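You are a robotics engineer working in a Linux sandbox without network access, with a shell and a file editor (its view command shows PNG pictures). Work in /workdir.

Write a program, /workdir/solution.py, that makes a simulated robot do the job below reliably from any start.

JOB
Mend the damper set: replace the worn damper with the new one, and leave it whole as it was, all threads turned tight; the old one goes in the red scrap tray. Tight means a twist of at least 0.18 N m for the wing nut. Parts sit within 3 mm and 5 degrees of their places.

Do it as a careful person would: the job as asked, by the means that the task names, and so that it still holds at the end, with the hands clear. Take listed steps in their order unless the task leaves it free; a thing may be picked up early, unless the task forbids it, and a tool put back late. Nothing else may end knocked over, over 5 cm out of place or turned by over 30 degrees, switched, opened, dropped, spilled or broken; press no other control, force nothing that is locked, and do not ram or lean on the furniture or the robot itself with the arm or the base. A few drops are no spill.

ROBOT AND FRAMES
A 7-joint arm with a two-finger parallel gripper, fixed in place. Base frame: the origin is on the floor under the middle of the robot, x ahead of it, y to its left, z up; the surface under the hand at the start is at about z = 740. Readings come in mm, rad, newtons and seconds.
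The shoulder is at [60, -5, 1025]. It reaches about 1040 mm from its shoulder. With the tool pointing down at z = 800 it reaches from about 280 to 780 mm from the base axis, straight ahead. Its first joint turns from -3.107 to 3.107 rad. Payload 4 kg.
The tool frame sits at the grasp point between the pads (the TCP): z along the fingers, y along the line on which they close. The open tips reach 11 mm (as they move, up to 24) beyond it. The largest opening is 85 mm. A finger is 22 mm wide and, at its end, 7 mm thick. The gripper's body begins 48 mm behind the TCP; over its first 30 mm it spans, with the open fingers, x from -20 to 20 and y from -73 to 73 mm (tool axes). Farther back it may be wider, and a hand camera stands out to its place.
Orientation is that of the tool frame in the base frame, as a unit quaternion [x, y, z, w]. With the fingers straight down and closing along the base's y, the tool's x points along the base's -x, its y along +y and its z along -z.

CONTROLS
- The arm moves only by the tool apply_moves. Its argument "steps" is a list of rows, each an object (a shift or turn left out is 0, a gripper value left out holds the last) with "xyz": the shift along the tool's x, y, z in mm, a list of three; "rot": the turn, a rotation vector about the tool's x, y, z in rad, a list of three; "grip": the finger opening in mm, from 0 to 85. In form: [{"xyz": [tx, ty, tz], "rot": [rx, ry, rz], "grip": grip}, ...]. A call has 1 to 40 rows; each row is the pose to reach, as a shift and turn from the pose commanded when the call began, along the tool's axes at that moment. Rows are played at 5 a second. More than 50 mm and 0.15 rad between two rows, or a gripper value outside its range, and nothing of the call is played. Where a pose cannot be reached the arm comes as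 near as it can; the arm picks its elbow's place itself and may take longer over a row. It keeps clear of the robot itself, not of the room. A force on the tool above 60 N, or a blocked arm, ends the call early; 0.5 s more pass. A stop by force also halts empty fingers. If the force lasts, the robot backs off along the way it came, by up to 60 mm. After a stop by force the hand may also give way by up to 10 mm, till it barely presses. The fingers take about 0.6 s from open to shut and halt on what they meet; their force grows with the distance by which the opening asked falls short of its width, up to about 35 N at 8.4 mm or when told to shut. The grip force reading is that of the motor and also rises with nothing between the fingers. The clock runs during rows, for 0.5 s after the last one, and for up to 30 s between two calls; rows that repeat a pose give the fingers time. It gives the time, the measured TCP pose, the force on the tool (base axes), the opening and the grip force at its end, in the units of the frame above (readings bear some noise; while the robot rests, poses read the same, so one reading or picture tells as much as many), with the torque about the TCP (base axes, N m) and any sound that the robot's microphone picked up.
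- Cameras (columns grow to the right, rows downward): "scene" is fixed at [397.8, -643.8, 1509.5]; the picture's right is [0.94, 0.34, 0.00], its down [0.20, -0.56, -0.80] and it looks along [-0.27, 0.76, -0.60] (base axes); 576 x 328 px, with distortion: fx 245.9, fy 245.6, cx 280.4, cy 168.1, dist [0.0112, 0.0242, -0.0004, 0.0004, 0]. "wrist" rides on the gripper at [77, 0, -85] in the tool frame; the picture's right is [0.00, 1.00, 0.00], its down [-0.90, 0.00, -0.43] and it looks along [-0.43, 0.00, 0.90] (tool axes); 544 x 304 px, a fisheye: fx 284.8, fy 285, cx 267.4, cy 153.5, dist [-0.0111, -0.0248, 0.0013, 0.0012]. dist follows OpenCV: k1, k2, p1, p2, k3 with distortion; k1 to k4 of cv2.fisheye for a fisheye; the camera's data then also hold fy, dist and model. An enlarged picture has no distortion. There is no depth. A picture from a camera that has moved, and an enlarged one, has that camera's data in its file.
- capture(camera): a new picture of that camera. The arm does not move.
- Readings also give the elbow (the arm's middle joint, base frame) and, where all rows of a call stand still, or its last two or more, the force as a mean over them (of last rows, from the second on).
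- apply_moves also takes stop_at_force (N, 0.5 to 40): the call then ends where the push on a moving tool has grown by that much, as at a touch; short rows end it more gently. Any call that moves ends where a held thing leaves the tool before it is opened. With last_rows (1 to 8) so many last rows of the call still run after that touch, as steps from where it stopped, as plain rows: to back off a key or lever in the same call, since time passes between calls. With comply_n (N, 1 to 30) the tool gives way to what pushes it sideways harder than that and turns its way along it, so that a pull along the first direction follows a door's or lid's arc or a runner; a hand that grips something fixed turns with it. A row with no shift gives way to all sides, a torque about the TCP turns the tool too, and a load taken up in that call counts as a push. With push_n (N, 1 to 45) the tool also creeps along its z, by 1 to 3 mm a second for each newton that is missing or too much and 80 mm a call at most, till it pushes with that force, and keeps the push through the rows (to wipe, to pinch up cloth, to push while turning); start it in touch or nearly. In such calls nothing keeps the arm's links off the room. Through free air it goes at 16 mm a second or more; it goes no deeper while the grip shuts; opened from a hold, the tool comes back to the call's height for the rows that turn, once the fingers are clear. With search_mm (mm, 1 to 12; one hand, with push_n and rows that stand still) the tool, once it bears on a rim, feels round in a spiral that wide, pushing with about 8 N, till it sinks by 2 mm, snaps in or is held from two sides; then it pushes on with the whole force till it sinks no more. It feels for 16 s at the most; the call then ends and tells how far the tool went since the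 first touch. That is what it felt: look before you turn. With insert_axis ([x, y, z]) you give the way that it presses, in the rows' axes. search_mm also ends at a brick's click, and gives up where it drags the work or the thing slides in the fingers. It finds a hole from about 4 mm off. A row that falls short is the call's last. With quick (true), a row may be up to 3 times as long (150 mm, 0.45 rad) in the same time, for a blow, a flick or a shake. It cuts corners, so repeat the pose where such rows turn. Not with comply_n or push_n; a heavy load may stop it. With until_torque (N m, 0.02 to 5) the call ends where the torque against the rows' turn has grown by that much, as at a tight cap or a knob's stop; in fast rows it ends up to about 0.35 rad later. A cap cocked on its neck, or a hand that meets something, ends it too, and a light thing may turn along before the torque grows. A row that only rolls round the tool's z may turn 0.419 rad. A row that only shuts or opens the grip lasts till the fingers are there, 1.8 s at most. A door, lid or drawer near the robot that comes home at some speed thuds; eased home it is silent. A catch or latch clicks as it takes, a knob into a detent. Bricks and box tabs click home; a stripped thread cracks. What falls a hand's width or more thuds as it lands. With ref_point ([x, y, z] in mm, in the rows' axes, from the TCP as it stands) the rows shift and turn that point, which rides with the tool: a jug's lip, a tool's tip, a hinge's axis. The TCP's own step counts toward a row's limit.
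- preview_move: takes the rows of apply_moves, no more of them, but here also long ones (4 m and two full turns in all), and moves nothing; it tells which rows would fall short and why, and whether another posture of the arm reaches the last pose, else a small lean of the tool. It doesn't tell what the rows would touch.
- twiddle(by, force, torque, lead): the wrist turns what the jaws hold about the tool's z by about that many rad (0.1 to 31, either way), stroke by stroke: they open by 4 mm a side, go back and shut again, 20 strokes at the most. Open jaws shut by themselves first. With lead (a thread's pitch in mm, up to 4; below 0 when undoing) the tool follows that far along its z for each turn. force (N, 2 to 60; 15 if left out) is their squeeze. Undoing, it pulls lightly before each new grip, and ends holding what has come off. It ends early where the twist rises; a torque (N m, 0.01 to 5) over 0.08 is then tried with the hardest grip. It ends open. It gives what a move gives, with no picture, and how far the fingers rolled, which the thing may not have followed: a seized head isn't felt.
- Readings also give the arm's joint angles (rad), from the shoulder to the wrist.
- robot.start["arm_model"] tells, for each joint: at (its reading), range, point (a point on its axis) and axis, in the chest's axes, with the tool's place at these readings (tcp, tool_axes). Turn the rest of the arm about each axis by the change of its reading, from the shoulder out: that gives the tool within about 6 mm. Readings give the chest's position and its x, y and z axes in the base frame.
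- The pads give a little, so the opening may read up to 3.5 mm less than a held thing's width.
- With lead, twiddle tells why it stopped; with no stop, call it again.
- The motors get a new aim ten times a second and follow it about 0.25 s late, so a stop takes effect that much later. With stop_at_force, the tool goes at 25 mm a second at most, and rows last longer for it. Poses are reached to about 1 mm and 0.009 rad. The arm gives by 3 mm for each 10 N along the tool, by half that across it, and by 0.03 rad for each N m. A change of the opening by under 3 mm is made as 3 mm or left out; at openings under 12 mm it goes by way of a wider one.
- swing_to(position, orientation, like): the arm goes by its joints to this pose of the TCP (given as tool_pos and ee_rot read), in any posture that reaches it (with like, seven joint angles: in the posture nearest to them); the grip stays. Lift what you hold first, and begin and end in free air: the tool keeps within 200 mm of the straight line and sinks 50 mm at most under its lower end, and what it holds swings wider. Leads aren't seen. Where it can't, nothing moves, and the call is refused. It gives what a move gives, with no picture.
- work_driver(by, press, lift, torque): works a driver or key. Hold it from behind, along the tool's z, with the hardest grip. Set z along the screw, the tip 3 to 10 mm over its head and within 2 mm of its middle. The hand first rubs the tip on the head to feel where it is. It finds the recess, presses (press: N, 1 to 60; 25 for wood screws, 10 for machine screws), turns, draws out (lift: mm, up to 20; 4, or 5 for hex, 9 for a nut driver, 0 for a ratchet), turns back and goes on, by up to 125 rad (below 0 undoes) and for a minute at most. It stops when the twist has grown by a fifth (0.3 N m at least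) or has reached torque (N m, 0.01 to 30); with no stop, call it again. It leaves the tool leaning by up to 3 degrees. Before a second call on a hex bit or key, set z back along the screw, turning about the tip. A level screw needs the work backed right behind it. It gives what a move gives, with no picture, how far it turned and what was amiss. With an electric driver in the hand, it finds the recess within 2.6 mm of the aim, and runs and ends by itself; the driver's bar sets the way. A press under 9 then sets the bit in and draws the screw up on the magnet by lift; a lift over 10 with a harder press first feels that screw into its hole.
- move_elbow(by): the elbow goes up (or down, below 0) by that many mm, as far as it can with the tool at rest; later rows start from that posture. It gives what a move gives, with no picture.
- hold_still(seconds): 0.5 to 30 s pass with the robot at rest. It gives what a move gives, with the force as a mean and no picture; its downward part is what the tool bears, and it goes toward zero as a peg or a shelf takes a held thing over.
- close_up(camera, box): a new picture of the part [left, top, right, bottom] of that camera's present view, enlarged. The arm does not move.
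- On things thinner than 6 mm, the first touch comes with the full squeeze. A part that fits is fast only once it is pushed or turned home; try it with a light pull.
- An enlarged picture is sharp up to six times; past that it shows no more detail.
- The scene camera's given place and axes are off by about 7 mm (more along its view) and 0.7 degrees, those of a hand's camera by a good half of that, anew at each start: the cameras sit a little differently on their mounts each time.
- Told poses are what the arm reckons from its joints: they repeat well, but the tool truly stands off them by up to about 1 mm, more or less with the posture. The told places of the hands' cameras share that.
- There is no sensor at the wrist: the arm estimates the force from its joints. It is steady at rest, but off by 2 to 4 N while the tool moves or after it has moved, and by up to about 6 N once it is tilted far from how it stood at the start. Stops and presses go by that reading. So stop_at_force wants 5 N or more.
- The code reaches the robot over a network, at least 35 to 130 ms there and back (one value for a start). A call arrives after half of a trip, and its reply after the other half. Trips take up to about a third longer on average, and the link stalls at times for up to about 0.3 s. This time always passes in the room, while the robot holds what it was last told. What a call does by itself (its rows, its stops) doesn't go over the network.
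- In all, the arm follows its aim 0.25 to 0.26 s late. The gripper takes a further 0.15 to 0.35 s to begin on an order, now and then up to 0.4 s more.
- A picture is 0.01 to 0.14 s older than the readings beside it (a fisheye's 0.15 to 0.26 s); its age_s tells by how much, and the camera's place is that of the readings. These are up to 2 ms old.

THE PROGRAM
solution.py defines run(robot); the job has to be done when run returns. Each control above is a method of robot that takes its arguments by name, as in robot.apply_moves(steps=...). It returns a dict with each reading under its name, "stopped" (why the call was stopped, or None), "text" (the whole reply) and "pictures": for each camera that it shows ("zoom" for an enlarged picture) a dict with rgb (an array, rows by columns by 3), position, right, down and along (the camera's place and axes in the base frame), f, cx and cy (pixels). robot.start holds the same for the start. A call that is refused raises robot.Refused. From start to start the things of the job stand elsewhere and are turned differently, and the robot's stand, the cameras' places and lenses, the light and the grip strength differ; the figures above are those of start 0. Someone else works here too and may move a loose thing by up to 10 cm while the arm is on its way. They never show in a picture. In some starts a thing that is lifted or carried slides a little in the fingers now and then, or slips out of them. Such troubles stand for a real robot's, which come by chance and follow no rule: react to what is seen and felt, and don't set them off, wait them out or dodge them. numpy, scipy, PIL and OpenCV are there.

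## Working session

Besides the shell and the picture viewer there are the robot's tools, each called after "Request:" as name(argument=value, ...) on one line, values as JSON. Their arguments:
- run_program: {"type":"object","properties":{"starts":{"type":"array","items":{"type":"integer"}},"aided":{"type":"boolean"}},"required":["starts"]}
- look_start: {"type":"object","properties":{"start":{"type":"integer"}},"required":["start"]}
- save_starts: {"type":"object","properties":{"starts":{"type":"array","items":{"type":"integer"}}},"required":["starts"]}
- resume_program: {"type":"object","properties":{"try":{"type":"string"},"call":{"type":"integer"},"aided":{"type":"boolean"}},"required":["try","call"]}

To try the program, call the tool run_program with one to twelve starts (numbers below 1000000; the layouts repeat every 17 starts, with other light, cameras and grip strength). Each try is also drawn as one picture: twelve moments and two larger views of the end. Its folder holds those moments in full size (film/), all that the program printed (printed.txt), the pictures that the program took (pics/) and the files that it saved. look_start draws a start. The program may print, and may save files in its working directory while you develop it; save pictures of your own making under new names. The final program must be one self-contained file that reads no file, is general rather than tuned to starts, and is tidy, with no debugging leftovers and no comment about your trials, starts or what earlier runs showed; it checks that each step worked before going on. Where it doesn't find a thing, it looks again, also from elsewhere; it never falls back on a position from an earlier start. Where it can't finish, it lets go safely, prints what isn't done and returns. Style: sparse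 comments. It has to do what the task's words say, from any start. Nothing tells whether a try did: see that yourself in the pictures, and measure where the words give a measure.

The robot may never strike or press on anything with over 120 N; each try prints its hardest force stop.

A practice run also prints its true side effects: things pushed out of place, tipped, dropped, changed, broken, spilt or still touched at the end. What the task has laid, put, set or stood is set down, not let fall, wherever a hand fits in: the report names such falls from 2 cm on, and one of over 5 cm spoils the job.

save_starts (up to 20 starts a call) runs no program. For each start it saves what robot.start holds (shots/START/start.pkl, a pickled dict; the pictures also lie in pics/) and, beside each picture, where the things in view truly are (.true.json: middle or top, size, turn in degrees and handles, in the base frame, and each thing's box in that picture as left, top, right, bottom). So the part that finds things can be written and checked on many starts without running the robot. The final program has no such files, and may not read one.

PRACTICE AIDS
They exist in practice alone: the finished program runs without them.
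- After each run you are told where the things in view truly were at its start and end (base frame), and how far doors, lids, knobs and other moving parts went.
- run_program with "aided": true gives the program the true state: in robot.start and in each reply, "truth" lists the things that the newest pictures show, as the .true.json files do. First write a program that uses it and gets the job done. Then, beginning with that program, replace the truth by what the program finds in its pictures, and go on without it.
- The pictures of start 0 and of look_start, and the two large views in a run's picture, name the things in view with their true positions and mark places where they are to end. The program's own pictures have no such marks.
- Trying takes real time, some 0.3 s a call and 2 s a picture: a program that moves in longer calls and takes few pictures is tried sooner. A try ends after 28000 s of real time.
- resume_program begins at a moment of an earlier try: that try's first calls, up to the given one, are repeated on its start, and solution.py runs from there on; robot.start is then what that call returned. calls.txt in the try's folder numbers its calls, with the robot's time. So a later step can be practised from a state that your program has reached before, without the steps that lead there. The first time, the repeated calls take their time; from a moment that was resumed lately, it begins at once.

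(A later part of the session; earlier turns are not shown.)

View /workdir/pics/a.png

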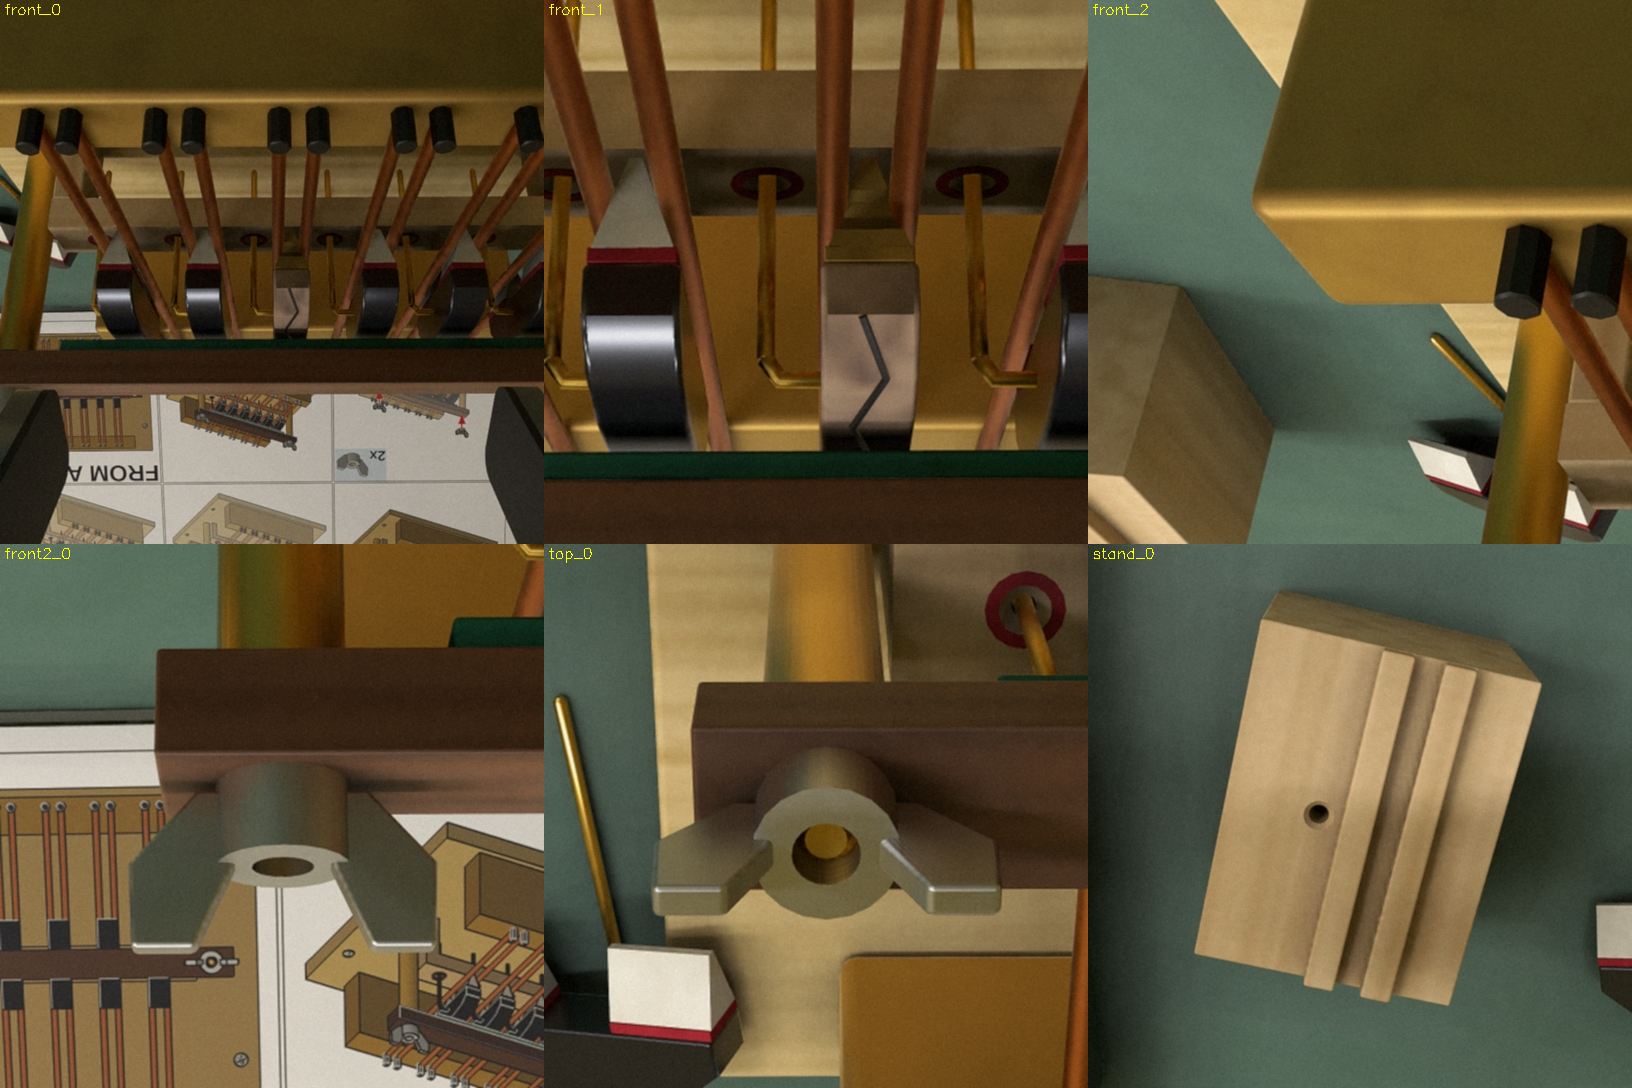

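View /workdir/pics/b.png

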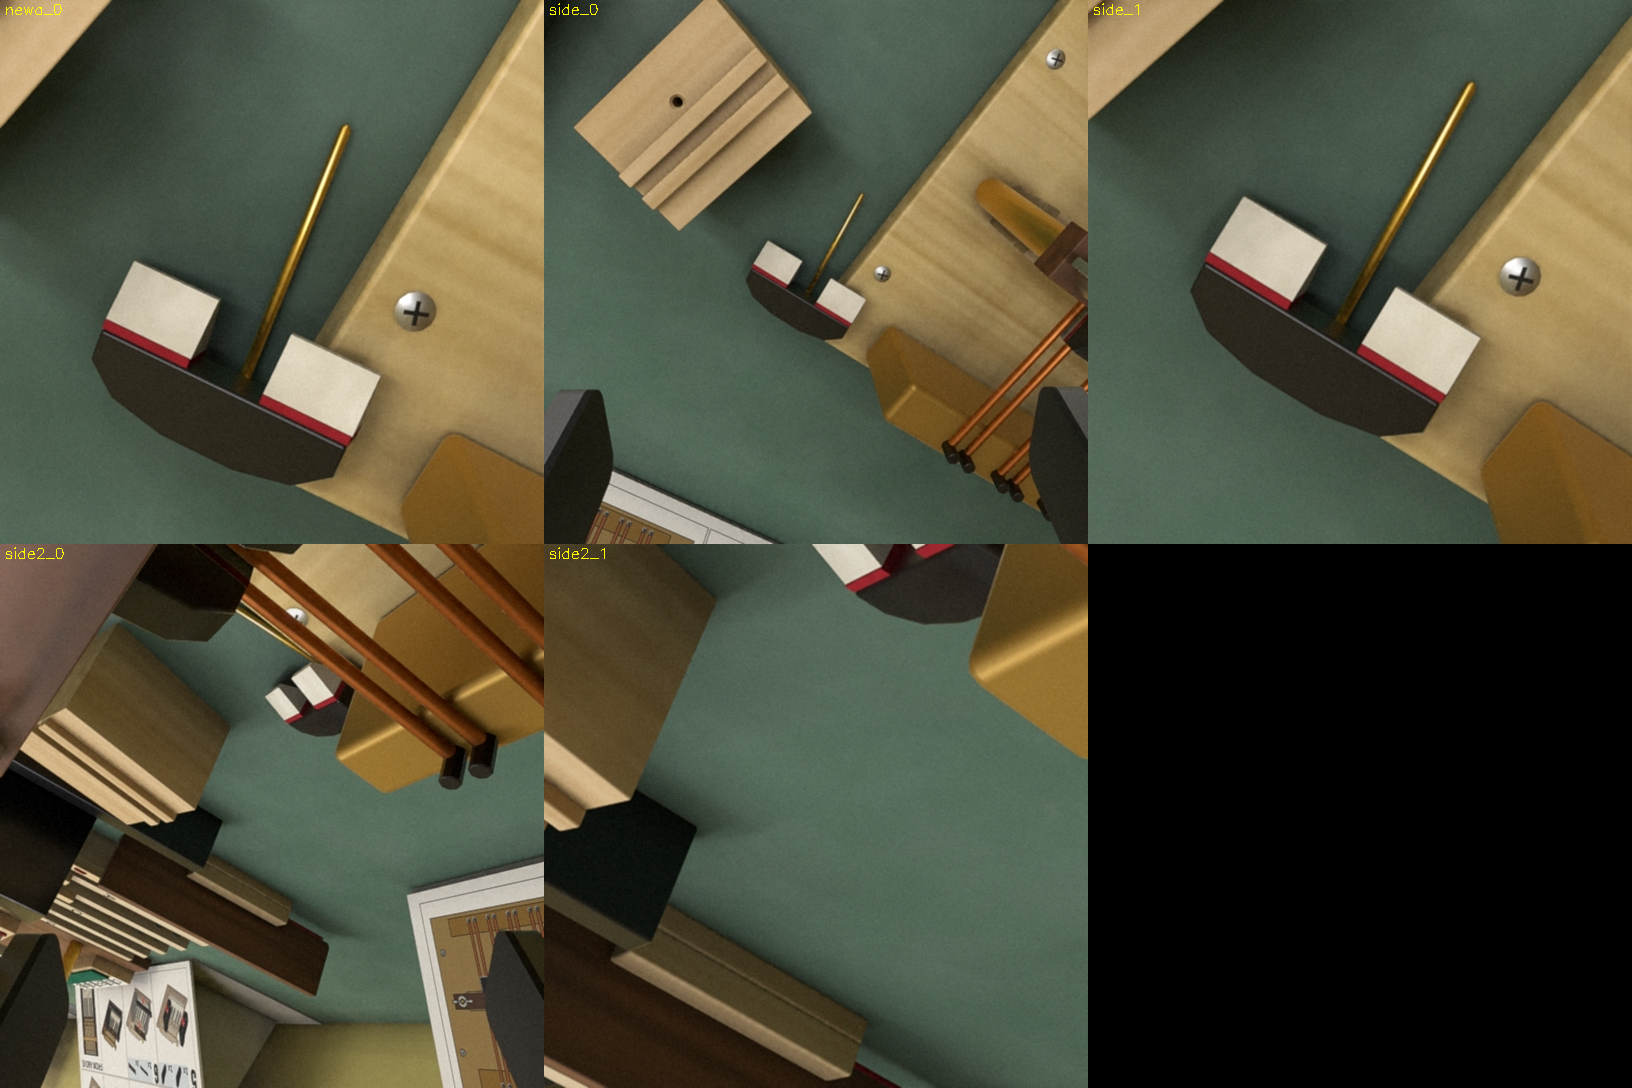

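```bash
cd /workdir; python3 - <<'E'
import pickle,json,numpy as np
for s in range(17):
    T={}
    for c in('wrist','scene'):
        for t in json.load(open(f'shots/{s}/pics/000_{c}.true.json'))['things']: T[t['name']]=t
    r=T['damper rail']; a=np.radians(r['yaw']+90); R=np.array([[np.cos(a),np.sin(a)],[-np.sin(a),np.cos(a)]])
    rel=lambda n: np.round(R@(np.array(T[n]['centre'][:2])-r['centre'][:2])) if n in T else None
    n=T['new damper']
    print(s,r['centre'][:2],r['yaw'],'new',rel('new damper'),n['foot_top_z'],n['tilt'],n['yaw']-r['yaw']-90,'stand',rel('damper stand'),'tray',rel('scrap tray'))
E
tail -c 600 runs/004_start0/printed.txt
```

```text
0 [580.0, 210.0] -90.0 new [  70. -150.] [729.0, 771.0] 88 94.0 stand [  44. -234.] tray [ -3. 266.]
1 [260.0, -580.0] -180.0 new [  18. -179.] [739.0, 762.0] 91 9.0 stand [ -67. -194.] tray None
2 [680.0, 160.0] -90.0 new [  20. -199.] [739.0, 762.0] 91 -100.0 stand None tray None
3 [680.0, 160.0] -90.0 new [-115. -233.] [739.0, 762.0] 91 -44.0 stand [  22. -205.] tray None
4 [110.0, -630.0] -180.0 new [  87. -178.] [730.0, 769.0] 90 41.0 stand [ -88. -242.] tray None
5 [630.0, 110.0] -90.0 new [ -25. -195.] [732.0, 795.0] 132 16.0 stand None tray None
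6 [310.0, -580.0] -180.0 new [   5. -233.] [739.0, 762.0] 91 25.0 stand [  87. -243.] tray None
7 [630.0, 310.0] -90.0 new [ -99. -147.] [739.0, 762.0] 91 16.0 stand None tray None
8 [680.0, 160.0] -90.0 new [  57. -170.] [739.0, 762.0] 91 74.0 stand [ -41. -219.] tray None
9 [580.0, 110.0] -90.0 new [  62. -206.] [739.0, 762.0] 91 -109.0 stand [ -78. -228.] tray [-119.  241.]
10 [680.0, 160.0] -90.0 new [   1. -212.] [739.0, 762.0] 91 73.0 stand [ -70. -209.] tray None
11 [630.0, 260.0] -90.0 new [-109. -203.] [739.0, 762.0] 91 -20.0 stand None tray None
12 [594.0, -297.0] -135.0 new [ -58. -195.] [739.0, 762.0] 91 60.0 stand None tray None
13 [680.0, 160.0] -90.0 new [-102. -159.] [739.0, 762.0] 91 150.0 stand [  88. -233.] tray None
14 [594.0, -297.0] -135.0 new [ -28. -197.] [739.0, 762.0] 91 -80.0 stand None tray None
15 [630.0, 310.0] -90.0 new [   5. -248.] [732.0, 795.0] 132 -65.0 stand [ -93. -198.] tray None
16 [580.0, 310.0] -90.0 new [-115. -147.] [730.0, 769.0] 90 -116.0 stand [  -2. -240.] tray None
0.333, 0.932, -0.681, 1.096, 0.518, 1.398, 2.864] stop None
newa t 14.0 pos [644.2, 47.8, 886.3] cmd [644.5  47.6 886.4] F [-0.2, -1.1, 0.2] T [0.06, -0.28, -0.21] open 85.2 0.1 q [-0.311, 1.204, -1.321, 0.953, 1.063, 1.709, 3.06] stop None
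side t 16.6 pos [635.3, 28.0, 935.1] cmd [595.2 -59.4 929.1] F [-0.2, -1.1, -0.7] T [0.17, -0.01, -0.05] open 85.2 0.1 q [-0.358, 1.391, -1.97, 1.016, 1.543, 2.053, 3.061] stop None
side2 t 24.3 pos [649.5, 131.6, 884.7] cmd [561.9 369.  901. ] F [-0.1, 1.4, -0.9] T [-0.32, 0.0, -0.1] open 85.2 0.1 q [0.674, 1.0, 0.353, 1.019, 0.37, 1.351, 1.716] stop None
```

Request:
save_starts(starts=[17,18,19,20,21,22,23,24,25,26,27,28,29,30,31,32,33,1000,5000,123456])

```text
shots/17: start.pkl, pics/000_scene.true.json, pics/000_wrist.true.json
shots/18: start.pkl, pics/000_scene.true.json, pics/000_wrist.true.json
shots/19: start.pkl, pics/000_scene.true.json, pics/000_wrist.true.json
shots/20: start.pkl, pics/000_scene.true.json, pics/000_wrist.true.json
shots/21: start.pkl, pics/000_scene.true.json, pics/000_wrist.true.json
shots/22: start.pkl, pics/000_scene.true.json, pics/000_wrist.true.json
shots/23: start.pkl, pics/000_scene.true.json, pics/000_wrist.true.json
shots/24: start.pkl, pics/000_scene.true.json, pics/000_wrist.true.json
shots/25: start.pkl, pics/000_scene.true.json, pics/000_wrist.true.json
shots/26: start.pkl, pics/000_scene.true.json, pics/000_wrist.true.json
shots/27: start.pkl, pics/000_scene.true.json, pics/000_wrist.true.json
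shots/28: start.pkl, pics/000_scene.true.json, pics/000_wrist.true.json
shots/29: start.pkl, pics/000_scene.true.json, pics/000_wrist.true.json
shots/30: start.pkl, pics/000_scene.true.json, pics/000_wrist.true.json
shots/31: start.pkl, pics/000_scene.true.json, pics/000_wrist.true.json
shots/32: start.pkl, pics/000_scene.true.json, pics/000_wrist.true.json
shots/33: start.pkl, pics/000_scene.true.json, pics/000_wrist.true.json
shots/1000: start.pkl, pics/000_scene.true.json, pics/000_wrist.true.json
shots/5000: start.pkl, pics/000_scene.true.json, pics/000_wrist.true.json
shots/123456: start.pkl, pics/000_scene.true.json, pics/000_wrist.true.json
```

```bash
cd /workdir; python3 - <<'E'
import pickle,json,numpy as np
for s in list(range(17,34))+[1000,5000,123456]:
    T={}
    for c in('wrist','scene'):
        for t in json.load(open(f'shots/{s}/pics/000_{c}.true.json'))['things']: T[t['name']]=t
    r=T['damper rail']; a=np.radians(r['yaw']+90); R=np.array([[np.cos(a),np.sin(a)],[-np.sin(a),np.cos(a)]])
    rel=lambda n: np.round(R@(np.array(T[n]['centre'][:2])-r['centre'][:2])) if n in T else None
    n=T.get('new damper')
    d=pickle.load(open(f'shots/{s}/start.pkl','rb')); w=d['pictures']['wrist']
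    print(s,s%17,r['centre'][:2],r['yaw'],'new',rel('new damper'),n and n['foot_top_z'],n and n['yaw']-r['yaw']-90,'worn',rel('worn damper'),d['tool_pos'],w['f'],w['cx'],w['cy'],w['dist'])
E
```

```text
17 0 [580.0, 210.0] -90.0 new [  70. -150.] [729.0, 771.0] 94.0 worn [  0. -16.] [254.5, 383.0, 1067.0] 284.8 267.4 153.5 [-0.0111 -0.0248  0.0013  0.0012]
18 1 [260.0, -580.0] -180.0 new [  18. -179.] [739.0, 762.0] 9.0 worn [ -0. -16.] [425.8, -173.8, 1073.4] 284.8 267.4 153.5 [-0.0111 -0.0248  0.0013  0.0012]
19 2 [680.0, 160.0] -90.0 new [  20. -199.] [739.0, 762.0] -100.0 worn [  0. -15.] [383.4, 253.4, 1147.8] 284.8 267.4 153.5 [-0.0111 -0.0248  0.0013  0.0012]
20 3 [680.0, 160.0] -90.0 new [-115. -233.] [739.0, 762.0] -44.0 worn [  0. -15.] [435.8, -69.6, 1156.9] 284.8 267.4 153.5 [-0.0111 -0.0248  0.0013  0.0012]
21 4 [110.0, -630.0] -180.0 new [  87. -178.] [730.0, 769.0] 41.0 worn [ -0. -16.] [-80.0, -368.0, 1153.0] 284.8 267.4 153.5 [-0.0111 -0.0248  0.0013  0.0012]
22 5 [630.0, 110.0] -90.0 new [ -25. -195.] [732.0, 795.0] 16.0 worn [  0. -15.] [270.3, 261.5, 1144.2] 284.8 267.4 153.5 [-0.0111 -0.0248  0.0013  0.0012]
23 6 [310.0, -580.0] -180.0 new [   5. -233.] [739.0, 762.0] 25.0 worn [ -0. -16.] [342.9, -306.2, 1077.9] 284.8 267.4 153.5 [-0.0111 -0.0248  0.0013  0.0012]
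24 7 [630.0, 310.0] -90.0 new [ -99. -147.] [739.0, 762.0] 16.0 worn [  0. -15.] [449.9, 95.5, 1096.7] 284.8 267.4 153.5 [-0.0111 -0.0248  0.0013  0.0012]
25 8 [680.0, 160.0] -90.0 new [  57. -170.] [739.0, 762.0] 74.0 worn [  0. -16.] [398.8, 228.6, 1145.6] 284.8 267.4 153.5 [-0.0111 -0.0248  0.0013  0.0012]
26 9 [580.0, 110.0] -90.0 new [  62. -206.] [739.0, 762.0] -109.0 worn [  0. -15.] [365.2, 92.2, 1141.7] 284.8 267.4 153.5 [-0.0111 -0.0248  0.0013  0.0012]
27 10 [680.0, 160.0] -90.0 new [   1. -212.] [739.0, 762.0] 73.0 worn [  0. -15.] [374.2, -40.4, 1141.8] 284.8 267.4 153.5 [-0.0111 -0.0248  0.0013  0.0012]
28 11 [630.0, 260.0] -90.0 new [-109. -203.] [739.0, 762.0] -20.0 worn [  0. -15.] [221.5, 304.4, 1121.0] 284.8 267.4 153.5 [-0.0111 -0.0248  0.0013  0.0012]
29 12 [594.0, -297.0] -135.0 new [ -58. -195.] [739.0, 762.0] 61.0 worn [ -0. -16.] [485.6, -131.1, 1057.0] 284.8 267.4 153.5 [-0.0111 -0.0248  0.0013  0.0012]
30 13 [680.0, 160.0] -90.0 new [-102. -159.] [739.0, 762.0] 150.0 worn [  0. -15.] [459.6, 1.1, 1061.7] 284.8 267.4 153.5 [-0.0111 -0.0248  0.0013  0.0012]
31 14 [594.0, -297.0] -135.0 new [ -28. -197.] [739.0, 762.0] -80.0 worn [ -0. -16.] [476.1, -262.1, 1086.4] 284.8 267.4 153.5 [-0.0111 -0.0248  0.0013  0.0012]
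32 15 [630.0, 310.0] -90.0 new [   5. -248.] [732.0, 795.0] -65.0 worn [  0. -16.] [149.6, 345.2, 1093.9] 284.8 267.4 153.5 [-0.0111 -0.0248  0.0013  0.0012]
33 16 [580.0, 310.0] -90.0 new [-115. -147.] [730.0, 769.0] -116.0 worn [  0. -15.] [435.9, 57.8, 1093.7] 284.8 267.4 153.5 [-0.0111 -0.0248  0.0013  0.0012]
1000 14 [594.0, -297.0] -135.0 new [ -28. -197.] [739.0, 762.0] -80.0 worn [ -0. -16.] [458.7, -33.6, 1074.5] 284.8 267.4 153.5 [-0.0111 -0.0248  0.0013  0.0012]
5000 2 [680.0, 160.0] -90.0 new [  20. -199.] [739.0, 762.0] -100.0 worn [  0. -16.] [382.6, 254.7, 1129.1] 284.8 267.4 153.5 [-0.0111 -0.0248  0.0013  0.0012]
123456 2 [680.0, 160.0] -90.0 new [  20. -199.] [739.0, 762.0] -100.0 worn [  0. -15.] [376.3, 3.6, 1127.0] 284.8 267.4 153.5 [-0.0111 -0.0248  0.0013  0.0012]
```

```bash
cd /workdir; cat > dev/base.py <<'E'
import numpy as np, cv2, pickle
from scipy.spatial.transform import Rotation as Rot
np.set_printoptions(suppress=True,precision=2,linewidth=160)
def unit(v):
    v=np.asarray(v,float); return v/np.linalg.norm(v)
def rv(w): return cv2.Rodrigues(np.asarray(w,float))[0]
def logr(R): return Rot.from_matrix(R).as_rotvec()
def rz(a): return rv([0,0,a])
DOWN=np.diag([-1.,1,-1])
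def down(yaw,pitch=0,roll=0):
    return rz(yaw)@DOWN@rv([0,pitch,0])@rv([roll,0,0])

class Kin:
    def __init__(s,start):
        m=start['arm_model']; C=np.array(start['chest axes'],float).T; c=np.array(start['chest position'],float)
        s.q0=np.array(m['at']); s.lim=np.array(m['range'])
        s.pt=np.array(m['point'])@C.T+c; s.ax=np.array([unit(a) for a in m['axis']])@C.T
        s.p0=C@m['tcp']+c; s.R0=Rot.from_matrix(C@np.array(m['tool_axes']).T).as_matrix()
    def fk(s,q):
        R=np.eye(3); t=np.zeros(3); P=[]; A=[]
        for i in range(7):
            P.append(R@s.pt[i]+t); A.append(R@s.ax[i])
            Q=rv(s.ax[i]*(q[i]-s.q0[i])); t=t+R@(s.pt[i]-Q@s.pt[i]); R=R@Q
        p=R@s.p0+t; P=np.array(P); A=np.array(A)
        return p,R@s.R0,np.vstack([np.cross(A,p-P).T/300,A.T]),P
    def ik(s,p,R,q,margin=0.1,it=60,pull=0.3):
        q=np.array(q,float); lo=s.lim[:,0]+margin; hi=s.lim[:,1]-margin
        for k in range(it):
            a,B,J,_=s.fk(q); e=np.r_[(p-a)/300,logr(R@B.T)]
            Ji=J.T@np.linalg.inv(J@J.T+1e-3*np.eye(6))
            g=-q*np.array([0,0,1,0,.15,0,.05])*pull*(k<it-12)
            d=Ji@e+g-Ji@(J@g); d*=min(1,0.4/max(np.abs(d).max(),1e-9))
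            q=np.clip(q+d,lo,hi)
        a,B,J,_=s.fk(q)
        return q,np.linalg.norm(p-a)+100*np.linalg.norm(logr(R@B.T))
    def solve(s,p,R):
        az=np.arctan2(p[1]-s.pt[0][1],p[0]-s.pt[0][0]); yaw=np.arctan2(R[1,0],R[0,0])
        best=None
        for q5,q6 in((0,1.3),(1.2,1.0),(-1.2,1.0),(0,-0.5)):
            q7=(yaw-az+np.pi)%(2*np.pi)-np.pi
            q,e=s.ik(p,R,[az,.6,0,1.3,q5,q6,-q7])
            c=100*max(e-1,0)+q[2]**2+.15*q[4]**2+.1*q[6]**2
            if best is None or c<best[0]: best=(c,q,e)
        return best[1:]

class Arm:
    def __init__(s,robot):
        s.r=robot; s.take(robot.start); s.sync()
        if 'arm_model' in robot.start: s.k=Kin(robot.start)
        else: s.k=Kin(pickle.load(open('/workdir/shots/0/start.pkl','rb')))
    def take(s,o):
        s.o=o; s.pos=np.array(o['tool_pos'],float); s.rot=Rot.from_quat(o['ee_rot']).as_matrix()
        s.f=np.array(o['ft_force'],float); s.q=np.array(o['joint angles'])
        return o
    def sync(s):
        s.p=s.pos.copy(); s.R=s.rot.copy()
    def log(s,tag=''):
        o=s.o
        extra=[l for l in o['text'].split('\n') if l.split(':')[0] not in('t','tool_pos','ee_rot','ft_force','wrist_torque','opening','gripper_force','joint angles','elbow','chest position','chest axes',"joints allow a turn about the tool's z of")]
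        print(tag,'t',o['t'],'pos',s.pos,'err',s.pos-s.p,np.degrees(logr(s.rot@s.R.T)),'F',s.f,'T',o['wrist_torque'],'g',o['opening'],o['gripper_force'],'q',s.q,o['stopped'] or '',extra or '')
    def move(s,p=None,R=None,grip=None,step=40,rstep=0.13,hold=0,**kw):
        p=s.p if p is None else np.asarray(p,float); R=s.R if R is None else R
        while True:
            d=s.R.T@(p-s.p); w=logr(s.R.T@R)
            n=max(1,int(np.ceil(max(np.linalg.norm(d)/step,np.linalg.norm(w)/rstep))))
            m=min(n,40-hold)
            rows=[{'xyz':(d*k/n).tolist(),'rot':(w*k/n).tolist()} for k in range(1,m+1)]
            rows+=[dict(rows[-1]) for _ in range(hold)]
            if grip is not None:
                for r in rows: r['grip']=grip
            o=s.take(s.r.apply_moves(steps=rows,**kw))
            if o['stopped']:
                s.log('STOP'); s.sync(); return o
            s.p=s.p+s.R@d*m/n; s.R=s.R@rv(w*m/n)
            if np.linalg.norm(s.p-s.pos)>12: s.log('SHORT'); raise RuntimeError('short')
            if m==n: return o
    def grip(s,g,hold=1):
        return s.take(s.r.apply_moves(steps=[{'grip':g}]*hold))
    def swing(s,p,R,like=None):
        if like is None: like,e=s.k.solve(np.array(p,float),R); print('ik',like,e)
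        o=s.take(s.r.swing_to(position=[float(x) for x in p],orientation=Rot.from_matrix(R).as_quat().tolist(),like=[float(x) for x in like]))
        s.p=np.array(p,float); s.R=R.copy(); return o
    def look(s,cam_pos,target,yaw):
        a=unit(np.array(target,float)-cam_pos)
        r=rz(yaw)@np.array([0,1.,0]); r=unit(r-a*(r@a)); d=np.cross(a,r)
        C=np.array([[0,1,0],[-0.9026,0,-0.4306],[-0.4306,0,0.9026]]).T
        R=np.array([r,d,a]).T@C.T
        R=Rot.from_matrix(R).as_matrix()
        return np.array(cam_pos,float)-R@np.array([77,0,-85.]),R
    def shot(s,name,box=None,cam='wrist'):
        o=s.r.capture(camera=cam) if box is None else s.r.close_up(camera=cam,box=[int(b) for b in box])
        pic=o['pictures']['zoom' if box is not None else cam]
        cv2.imwrite(f'{name}.png',pic['rgb'][...,::-1])
        pickle.dump(dict(pic,tool_pos=s.pos,tool_rot=s.rot,truth=o.get('truth')),open(f'{name}.pkl','wb'))
        return pic
    def px(s,P,cam='wrist'):
        c=s.r.start['pictures'][cam]
        if cam=='wrist':
            C=np.array([[0,1,0],[-0.9026,0,-0.4306],[-0.4306,0,0.9026]])
            v=C@(s.rot.T@(np.array(P,float)-s.pos)-[77,0,-85])
            th=np.arctan2(np.hypot(v[0],v[1]),v[2]); return np.array([c['cx'],c['cy']])+c['f']*th*(1-0.011*th**2-0.025*th**4)*v[:2]/max(np.hypot(v[0],v[1]),1e-9)
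        v=np.array([c['right'],c['down'],c['along']])@(np.array(P,float)-c['position'])
        return np.array([c['cx'],c['cy']])+c['f']*v[:2]/v[2]
    def zoom(s,name,P,h,cam='wrist'):
        u=s.px(P,cam); W,H=(544,304) if cam=='wrist' else (576,328)
        u=np.clip(u,[h,h],[W-h,H-h])
        return s.shot(name,[u[0]-h,u[1]-h,u[0]+h,u[1]+h],cam)
    def truth(s,*names):
        for t in s.r.capture(camera='scene').get('truth',[]):
            if t['name'] in names: print('   truth',t)
E
cat > dev/e1.py <<'E'
def run(robot):
    A=Arm(robot)
    A.swing([420,-350,1250],down(np.pi+0.1)); A.log('sw')
    A.zoom('g0',A.pos+[0,0,110],80,'scene')
    A.move(None,down(np.pi/2+0.1)); A.log('rot')
    A.zoom('g1',A.pos+[0,0,110],80,'scene')
    A.move(None,down(np.pi+0.1,0.9),grip=54); A.log('rot')
    A.zoom('g2',A.pos-A.R[:,2]*90,80,'scene')
    A.swing([580,102,950],down(np.pi/2)); A.log('sw')
    A.move(grip=40)
    A.move([580,102,900]); A.log('dn')
    for k in range(3):
        A.move(A.p+[0.3,0,0]); A.log('small')
    for k in range(3):
        A.move(A.p+[0,-0.3,0]); A.log('small')
    A.move([580,102,900],hold=3); A.log('back')
    A.move(hold=3); A.log('stay')
    A.zoom('n0',[580,102,865],50)
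    A.move([580,102,882],step=10,stop_at_force=8); A.log('at')
    A.shot('n1')
    A.grip(0); A.log('grip')
    A.zoom('n2',[580,102,865],60)
    o=A.take(robot.twiddle(by=-6.0,lead=-1.0)); A.log('tw'); print(o['text'])
    A.zoom('n3',[580,102,865],60)
    A.truth('wing nut')
E
cat dev/base.py dev/e1.py > solution.py
```

```text
(no output)
```

Request:
run_program(starts=[0], aided=true)

```text
start 0: the program crashed; ended at 0 s after 1 calls; force stops 0; side effects: none; picture: runs/006_start0/film.png
truly, at the start (base frame, mm): damper middle [580.0, 281.0, 802.0], turned -90.0 degrees; damper middle [580.0, 252.0, 802.0], turned -90.0 degrees; damper middle [580.0, 223.0, 802.0], turned -90.0 degrees; new damper middle [650.0, 60.0, 750.0], turned 94.0 degrees; damper middle [580.0, 165.0, 802.0], turned -90.0 degrees; damper middle [580.0, 136.0, 802.0], turned -90.0 degrees; damper rail middle [580.0, 210.0, 848.0], turned -90.0 degrees; wing nut middle [580.0, 318.0, 865.0], turned -90.0 degrees; wing nut middle [580.0, 102.0, 865.0], turned -90.0 degrees; worn damper middle [580.0, 194.0, 802.0], turned -90.0 degrees; red scrap tray top [577.0, 476.0, 744.0], turned 97.0 degrees; damper stand middle [624.0, -24.0, 766.0], turned -103.0 degrees; key slip middle [590.0, -99.0, 757.0], turned 0.0 degrees; scrap tray middle [577.0, 476.0, 752.0], turned -83.0 degrees
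truly, at the end (base frame, mm): damper middle [580.0, 281.0, 802.0], turned -90.0 degrees; damper middle [580.0, 252.0, 802.0], turned -90.0 degrees; damper middle [580.0, 223.0, 802.0], turned -90.0 degrees; new damper middle [650.0, 60.0, 750.0], turned 94.0 degrees; damper middle [580.0, 165.0, 802.0], turned -90.0 degrees; damper middle [580.0, 136.0, 802.0], turned -90.0 degrees; damper rail middle [580.0, 210.0, 848.0], turned -90.0 degrees; wing nut middle [580.0, 318.0, 865.0], turned -90.0 degrees; wing nut middle [580.0, 102.0, 865.0], turned -90.0 degrees; worn damper middle [580.0, 194.0, 802.0], turned -90.0 degrees; red scrap tray top [577.0, 476.0, 744.0], turned 97.0 degrees; damper stand middle [624.0, -24.0, 766.0], turned -103.0 degrees; key slip middle [590.0, -99.0, 757.0], turned 0.0 degrees; scrap tray middle [577.0, 476.0, 752.0], turned -83.0 degrees
ik [-0.77  0.75  0.03  0.13 -0.03  1.94  0.87] 155.68281577677396
Traceback (most recent call last):
  File "solution.py", line 113, in run
    A.swing([420,-350,1250],down(np.pi+0.1)); A.log('sw')
    ~~~~~~~^^^^^^^^^^^^^^^^^^^^^^^^^^^^^^^^^
  File "solution.py", line 81, in swing
    o=s.take(s.r.swing_to(position=[float(x) for x in p],orientation=Rot.from_matrix(R).as_quat().tolist(),like=[float(x) for x in like]))
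             ~~~~~~~~~~~~^^^^^^^^^^^^^^^^^^^^^^^^^^^^^^^^^^^^^^^^^^^^^^^^^^^^^^^^^^^^^^^^^^^^^^^^^^^^^^^^^^^^^^^^^^^^^^^^^^^^^^^^^^^^^^^^
Refused: it found no way there; nothing moved
```

```bash
cd /workdir; sed -i 's/q5,q6,-q7\]/q5,q6,q7]/' dev/base.py; sed -i 's/\[420,-350,1250\]/[420,-300,1130]/' dev/e1.py; cat dev/base.py dev/e1.py > solution.py; python3 - <<'E'
exec(open('dev/base.py').read())
import time
k=Kin(pickle.load(open('shots/0/start.pkl','rb')))
for s in range(0,17,3):
    d=pickle.load(open(f'shots/{s}/start.pkl','rb')); print(k.fk(d['joint angles'])[0]-d['tool_pos'])
t=time.time()
for p,R in [([420,-300,1130],down(np.pi+.1)),([580,102,950],down(np.pi/2)),([630,418,880],down(np.pi/2)),([630,418,950],down(np.pi/2)),([680,268,980],down(np.pi/2))]:
    print(k.solve(np.array(p,float),R))
print(time.time()-t)
E
```

```text
[-0.28  0.36  0.22]
[-0.04 -0.62  0.05]
[-0.17 -0.21  0.4 ]
[ 0.2  -0.4   0.54]
[ 0.19 -0.09  0.33]
[ 0.22 -0.13 -0.01]
(array([-0.7 ,  0.38, -0.01,  1.12,  0.  ,  1.65,  0.79]), np.float64(1.3158351403694817e-13))
(array([ 0.21,  0.6 ,  0.04,  1.34, -0.02,  1.2 , -1.74]), np.float64(1.6691864172231078e-14))
(array([ 0.63,  1.2 ,  0.02,  0.32, -0.02,  1.62, -2.2 ]), np.float64(3.7323235130183487e-13))
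(array([ 0.63,  1.31,  0.09,  0.13, -0.09,  1.94, -2.21]), np.float64(122.92314122293551))
(array([ 0.41,  1.06,  0.02,  0.33, -0.01,  1.76, -1.97]), np.float64(5.085129102475903e-13))
0.270535945892334
```

Request:
run_program(starts=[0], aided=true)

```text
start 0: the program ran to its end; ended at 64 s after 25 calls; force stops 0; side effects: none; picture: runs/007_start0/film.png
truly, at the start (base frame, mm): damper middle [580.0, 281.0, 802.0], turned -90.0 degrees; damper middle [580.0, 252.0, 802.0], turned -90.0 degrees; damper middle [580.0, 223.0, 802.0], turned -90.0 degrees; new damper middle [650.0, 60.0, 750.0], turned 94.0 degrees; damper middle [580.0, 165.0, 802.0], turned -90.0 degrees; damper middle [580.0, 136.0, 802.0], turned -90.0 degrees; damper rail middle [580.0, 210.0, 848.0], turned -90.0 degrees; wing nut middle [580.0, 318.0, 865.0], turned -90.0 degrees; wing nut middle [580.0, 102.0, 865.0], turned -90.0 degrees; worn damper middle [580.0, 194.0, 802.0], turned -90.0 degrees; red scrap tray top [577.0, 476.0, 744.0], turned 97.0 degrees; damper stand middle [624.0, -24.0, 766.0], turned -103.0 degrees; key slip middle [590.0, -99.0, 757.0], turned 0.0 degrees; scrap tray middle [577.0, 476.0, 752.0], turned -83.0 degrees
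truly, at the end (base frame, mm): damper middle [580.0, 281.0, 802.0], turned -90.0 degrees; damper middle [580.0, 252.0, 802.0], turned -90.0 degrees; damper middle [580.0, 223.0, 802.0], turned -90.0 degrees; new damper middle [650.0, 60.0, 750.0], turned 94.0 degrees; damper middle [580.0, 165.0, 802.0], turned -90.0 degrees; damper middle [580.0, 136.0, 802.0], turned -90.0 degrees; damper rail middle [580.0, 210.0, 848.0], turned -90.0 degrees; wing nut middle [580.0, 102.0, 865.0], turned 96.0 degrees; worn damper middle [580.0, 194.0, 802.0], turned -90.0 degrees; red scrap tray top [577.0, 476.0, 744.0], turned 97.0 degrees; damper stand middle [624.0, -24.0, 766.0], turned -103.0 degrees; key slip middle [590.0, -99.0, 757.0], turned 0.0 degrees; bass key block middle [562.0, -157.0, 784.0], turned -90.0 degrees; leaflet middle [909.0, 173.0, 873.0], turned -88.0 degrees; name board middle [765.0, -160.0, 770.0], turned 0.0 degrees; slotted rest middle [765.0, -160.0, 749.0], turned -90.0 degrees
1.7 900.6] err [-0.3 -0.3  0.6] [ 0.    0.   -0.16] F [-0.2  0.4  1. ] T [-0.13, -0.07, -0.01] g 40.0 0.1 q [ 0.23  0.65  0.06  1.42 -0.04  1.07 -1.73]  
small t 28.6 pos [581.1 102.1 900.3] err [0.2 0.1 0.3] [ 0.    0.16 -0.16] F [ 0.  -0.7  0.9] T [0.01, -0.04, -0.14] g 40.0 0.0 q [ 0.23  0.65  0.06  1.42 -0.04  1.08 -1.73]  
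small t 29.5 pos [581.1 102.  900.4] err [0.2 0.3 0.4] [ 0.    0.   -0.16] F [ 0.  -0.6  0.9] T [-0.01, -0.04, -0.14] g 40.0 0.1 q [ 0.23  0.65  0.06  1.42 -0.04  1.07 -1.73]  
small t 30.3 pos [581.1 102.  900.4] err [0.2 0.6 0.4] [ 0.    0.   -0.16] F [ 0.  -0.6  1. ] T [-0.01, -0.05, -0.14] g 40.0 0.2 q [ 0.23  0.65  0.06  1.42 -0.04  1.07 -1.73]  
small t 31.1 pos [580.8 101.  900.3] err [-0.1 -0.1  0.3] [ 0.    0.   -0.16] F [0.4 0.6 0.4] T [-0.22, 0.06, -0.13] g 40.0 0.1 q [ 0.22  0.65  0.06  1.42 -0.04  1.07 -1.73]  
back t 32.6 pos [579.5 102.1 900.3] err [-0.5  0.1  0.3] [ 0.    0.   -0.16] F [0.1 0.1 0.3] T [-0.1, -0.04, -0.13] g 40.4 0.0 q [ 0.23  0.65  0.06  1.42 -0.04  1.07 -1.73]  ['mean force: [0.18, 0.18, 0.2]']
stay t 34.0 pos [579.5 102.1 900.2] err [-0.5  0.1  0.2] [ 0.    0.   -0.16] F [0.1 0.1 0.2] T [-0.1, -0.04, -0.13] g 40.4 0.0 q [ 0.23  0.65  0.06  1.43 -0.04  1.07 -1.73]  ['mean force: [0.13, 0.09, 0.28]']
at t 35.5 pos [579.7 102.1 881.5] err [-0.3  0.1 -0.5] [ 0.    0.16 -0.16] F [ 0.1 -0.1  0. ] T [-0.06, 0.0, 0.02] g 40.0 0.0 q [ 0.23  0.67  0.06  1.45 -0.04  1.03 -1.73]  
grip t 36.9 pos [580.  102.1 881.9] err [ 0.   0.1 -0.1] [ 0.    0.16 -0.16] F [ 0.8 -0.5  0.9] T [-0.02, 0.16, 0.0] g 14.0 34.8 q [ 0.23  0.67  0.06  1.45 -0.04  1.03 -1.73]  ['mean force: [0.73, -0.37, 0.58]']
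tw t 64.1 pos [579.9 102.5 882.7] err [-0.1  0.5  0.7] [ -0.12   0.35 163.74] F [-0.9 -0.3 -0.6] T [-0.04, -0.24, -0.01] g 22.0 0.1 q [-0.11  0.74 -0.54  1.43  0.41  1.08  0.78]  ['mean force: [-0.93, -0.28, -0.63]', 'fingers rolled: -6.004', 'strokes: 3']
t: 64.1
tool_pos: [579.9, 102.5, 882.7]
ee_rot: [0.8, 0.6, -0.001, 0.002]
ft_force: [-0.9, -0.3, -0.6]
mean force: [-0.93, -0.28, -0.63]
wrist_torque: [-0.04, -0.24, -0.01]
opening: 22.0
gripper_force: 0.1
joint angles: [-0.108, 0.74, -0.539, 1.431, 0.407, 1.084, 0.778]
elbow: [338.9, -36.9, 1338.0]
chest position: [0.0, -0.0, 1024.9]
chest axes: [[1.0, 0.0, 0.0], [0.0, 1.0, 0.0], [0.0, 0.0, 1.0]]
fingers rolled: -6.004
strokes: 3
   truth {'name': 'wing nut', 'centre': [580.0, 102.0, 865.0], 'size': [32.0, 14.0, 18.0], 'yaw': 96.0, 'tilt': 0, 'foot_top_z': [856.0, 874.0]}
```

View /workdir/pics/a.png

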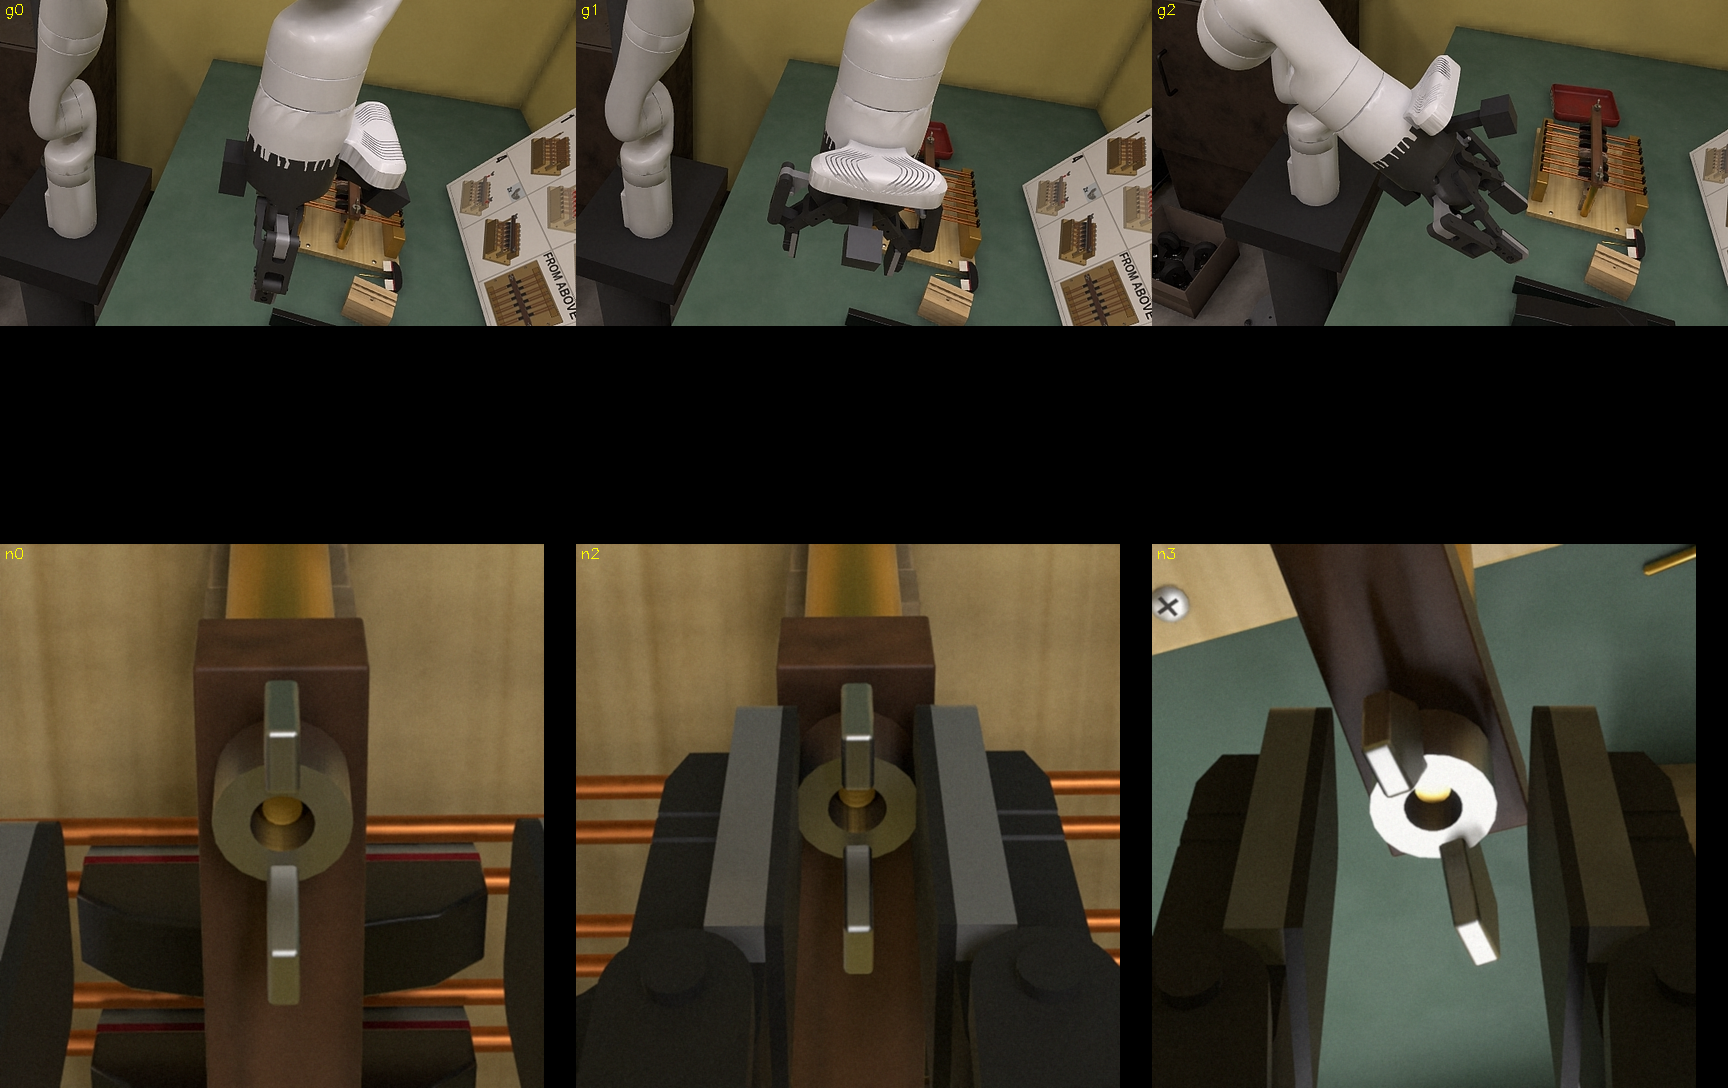

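```bash
cd /workdir; cat >> dev/base.py <<'E'
    def roll(s,a,dz=0,grip=None,rstep=0.4,**kw):
        """turn about the base z (tool down), rising by dz"""
        n=max(1,int(np.ceil(abs(a)/rstep)))
        rows=[{'xyz':[0,0,-dz*k/n],'rot':[0,0,-a*k/n]} for k in range(1,n+1)]
        if grip is not None:
            for r in rows: r['grip']=grip
        o=s.take(s.r.apply_moves(steps=rows,**kw))
        if o['stopped']: s.log('STOP'); s.sync()
        else: s.p=s.p+s.R@[0,0,-dz]; s.R=s.R@rv([0,0,-a])
        return o
E
cat > dev/e1.py <<'E'
def run(robot):
    A=Arm(robot)
    c=robot.start['pictures']['scene']['position']
    p=np.array([400,-250,1080.]); y=unit(c-p); x=np.cross(y,[0,0,-1.]); x=unit(x); z=np.cross(x,y)
    A.swing(p,np.array([x,y,z]).T); A.grip(54)
    A.zoom('g0',A.pos-A.R[:,2]*80,50,'scene')
    A.swing([580,102,930],down(np.pi/2)); A.log('sw')
    for i,y in enumerate((102,318)):
        A.move([580,y,930],down(np.pi/2),grip=44)
        A.move([580,y,882],step=10,stop_at_force=8); A.log('at')
        z=882
        for k in range(16):
            A.grip(0); A.log('grip')
            A.roll(np.pi,0.5); A.log('roll'); z+=0.5
            A.move(A.p+[0,0,3],hold=2); A.log('pull')
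            A.truth('wing nut')
            if A.pos[2]>z+2.2: break
            A.move([580,y,z]); A.grip(44); A.roll(-np.pi)
        A.move([580,y,920],step=10); A.log('up')
        A.zoom(f'held{i}',A.pos+A.R[:,2]*15,50)
        A.zoom(f'stud{i}',[580,y,860],50)
        A.move([400,y,920]); A.move([400,y,780]); A.move([400,y,760],step=2,stop_at_force=5); A.log('down')
        A.grip(44); A.move([400,y,930]); A.move(None,down(np.pi/2))
E
cat dev/base.py dev/e1.py > solution.py
```

```text
(no output)
```

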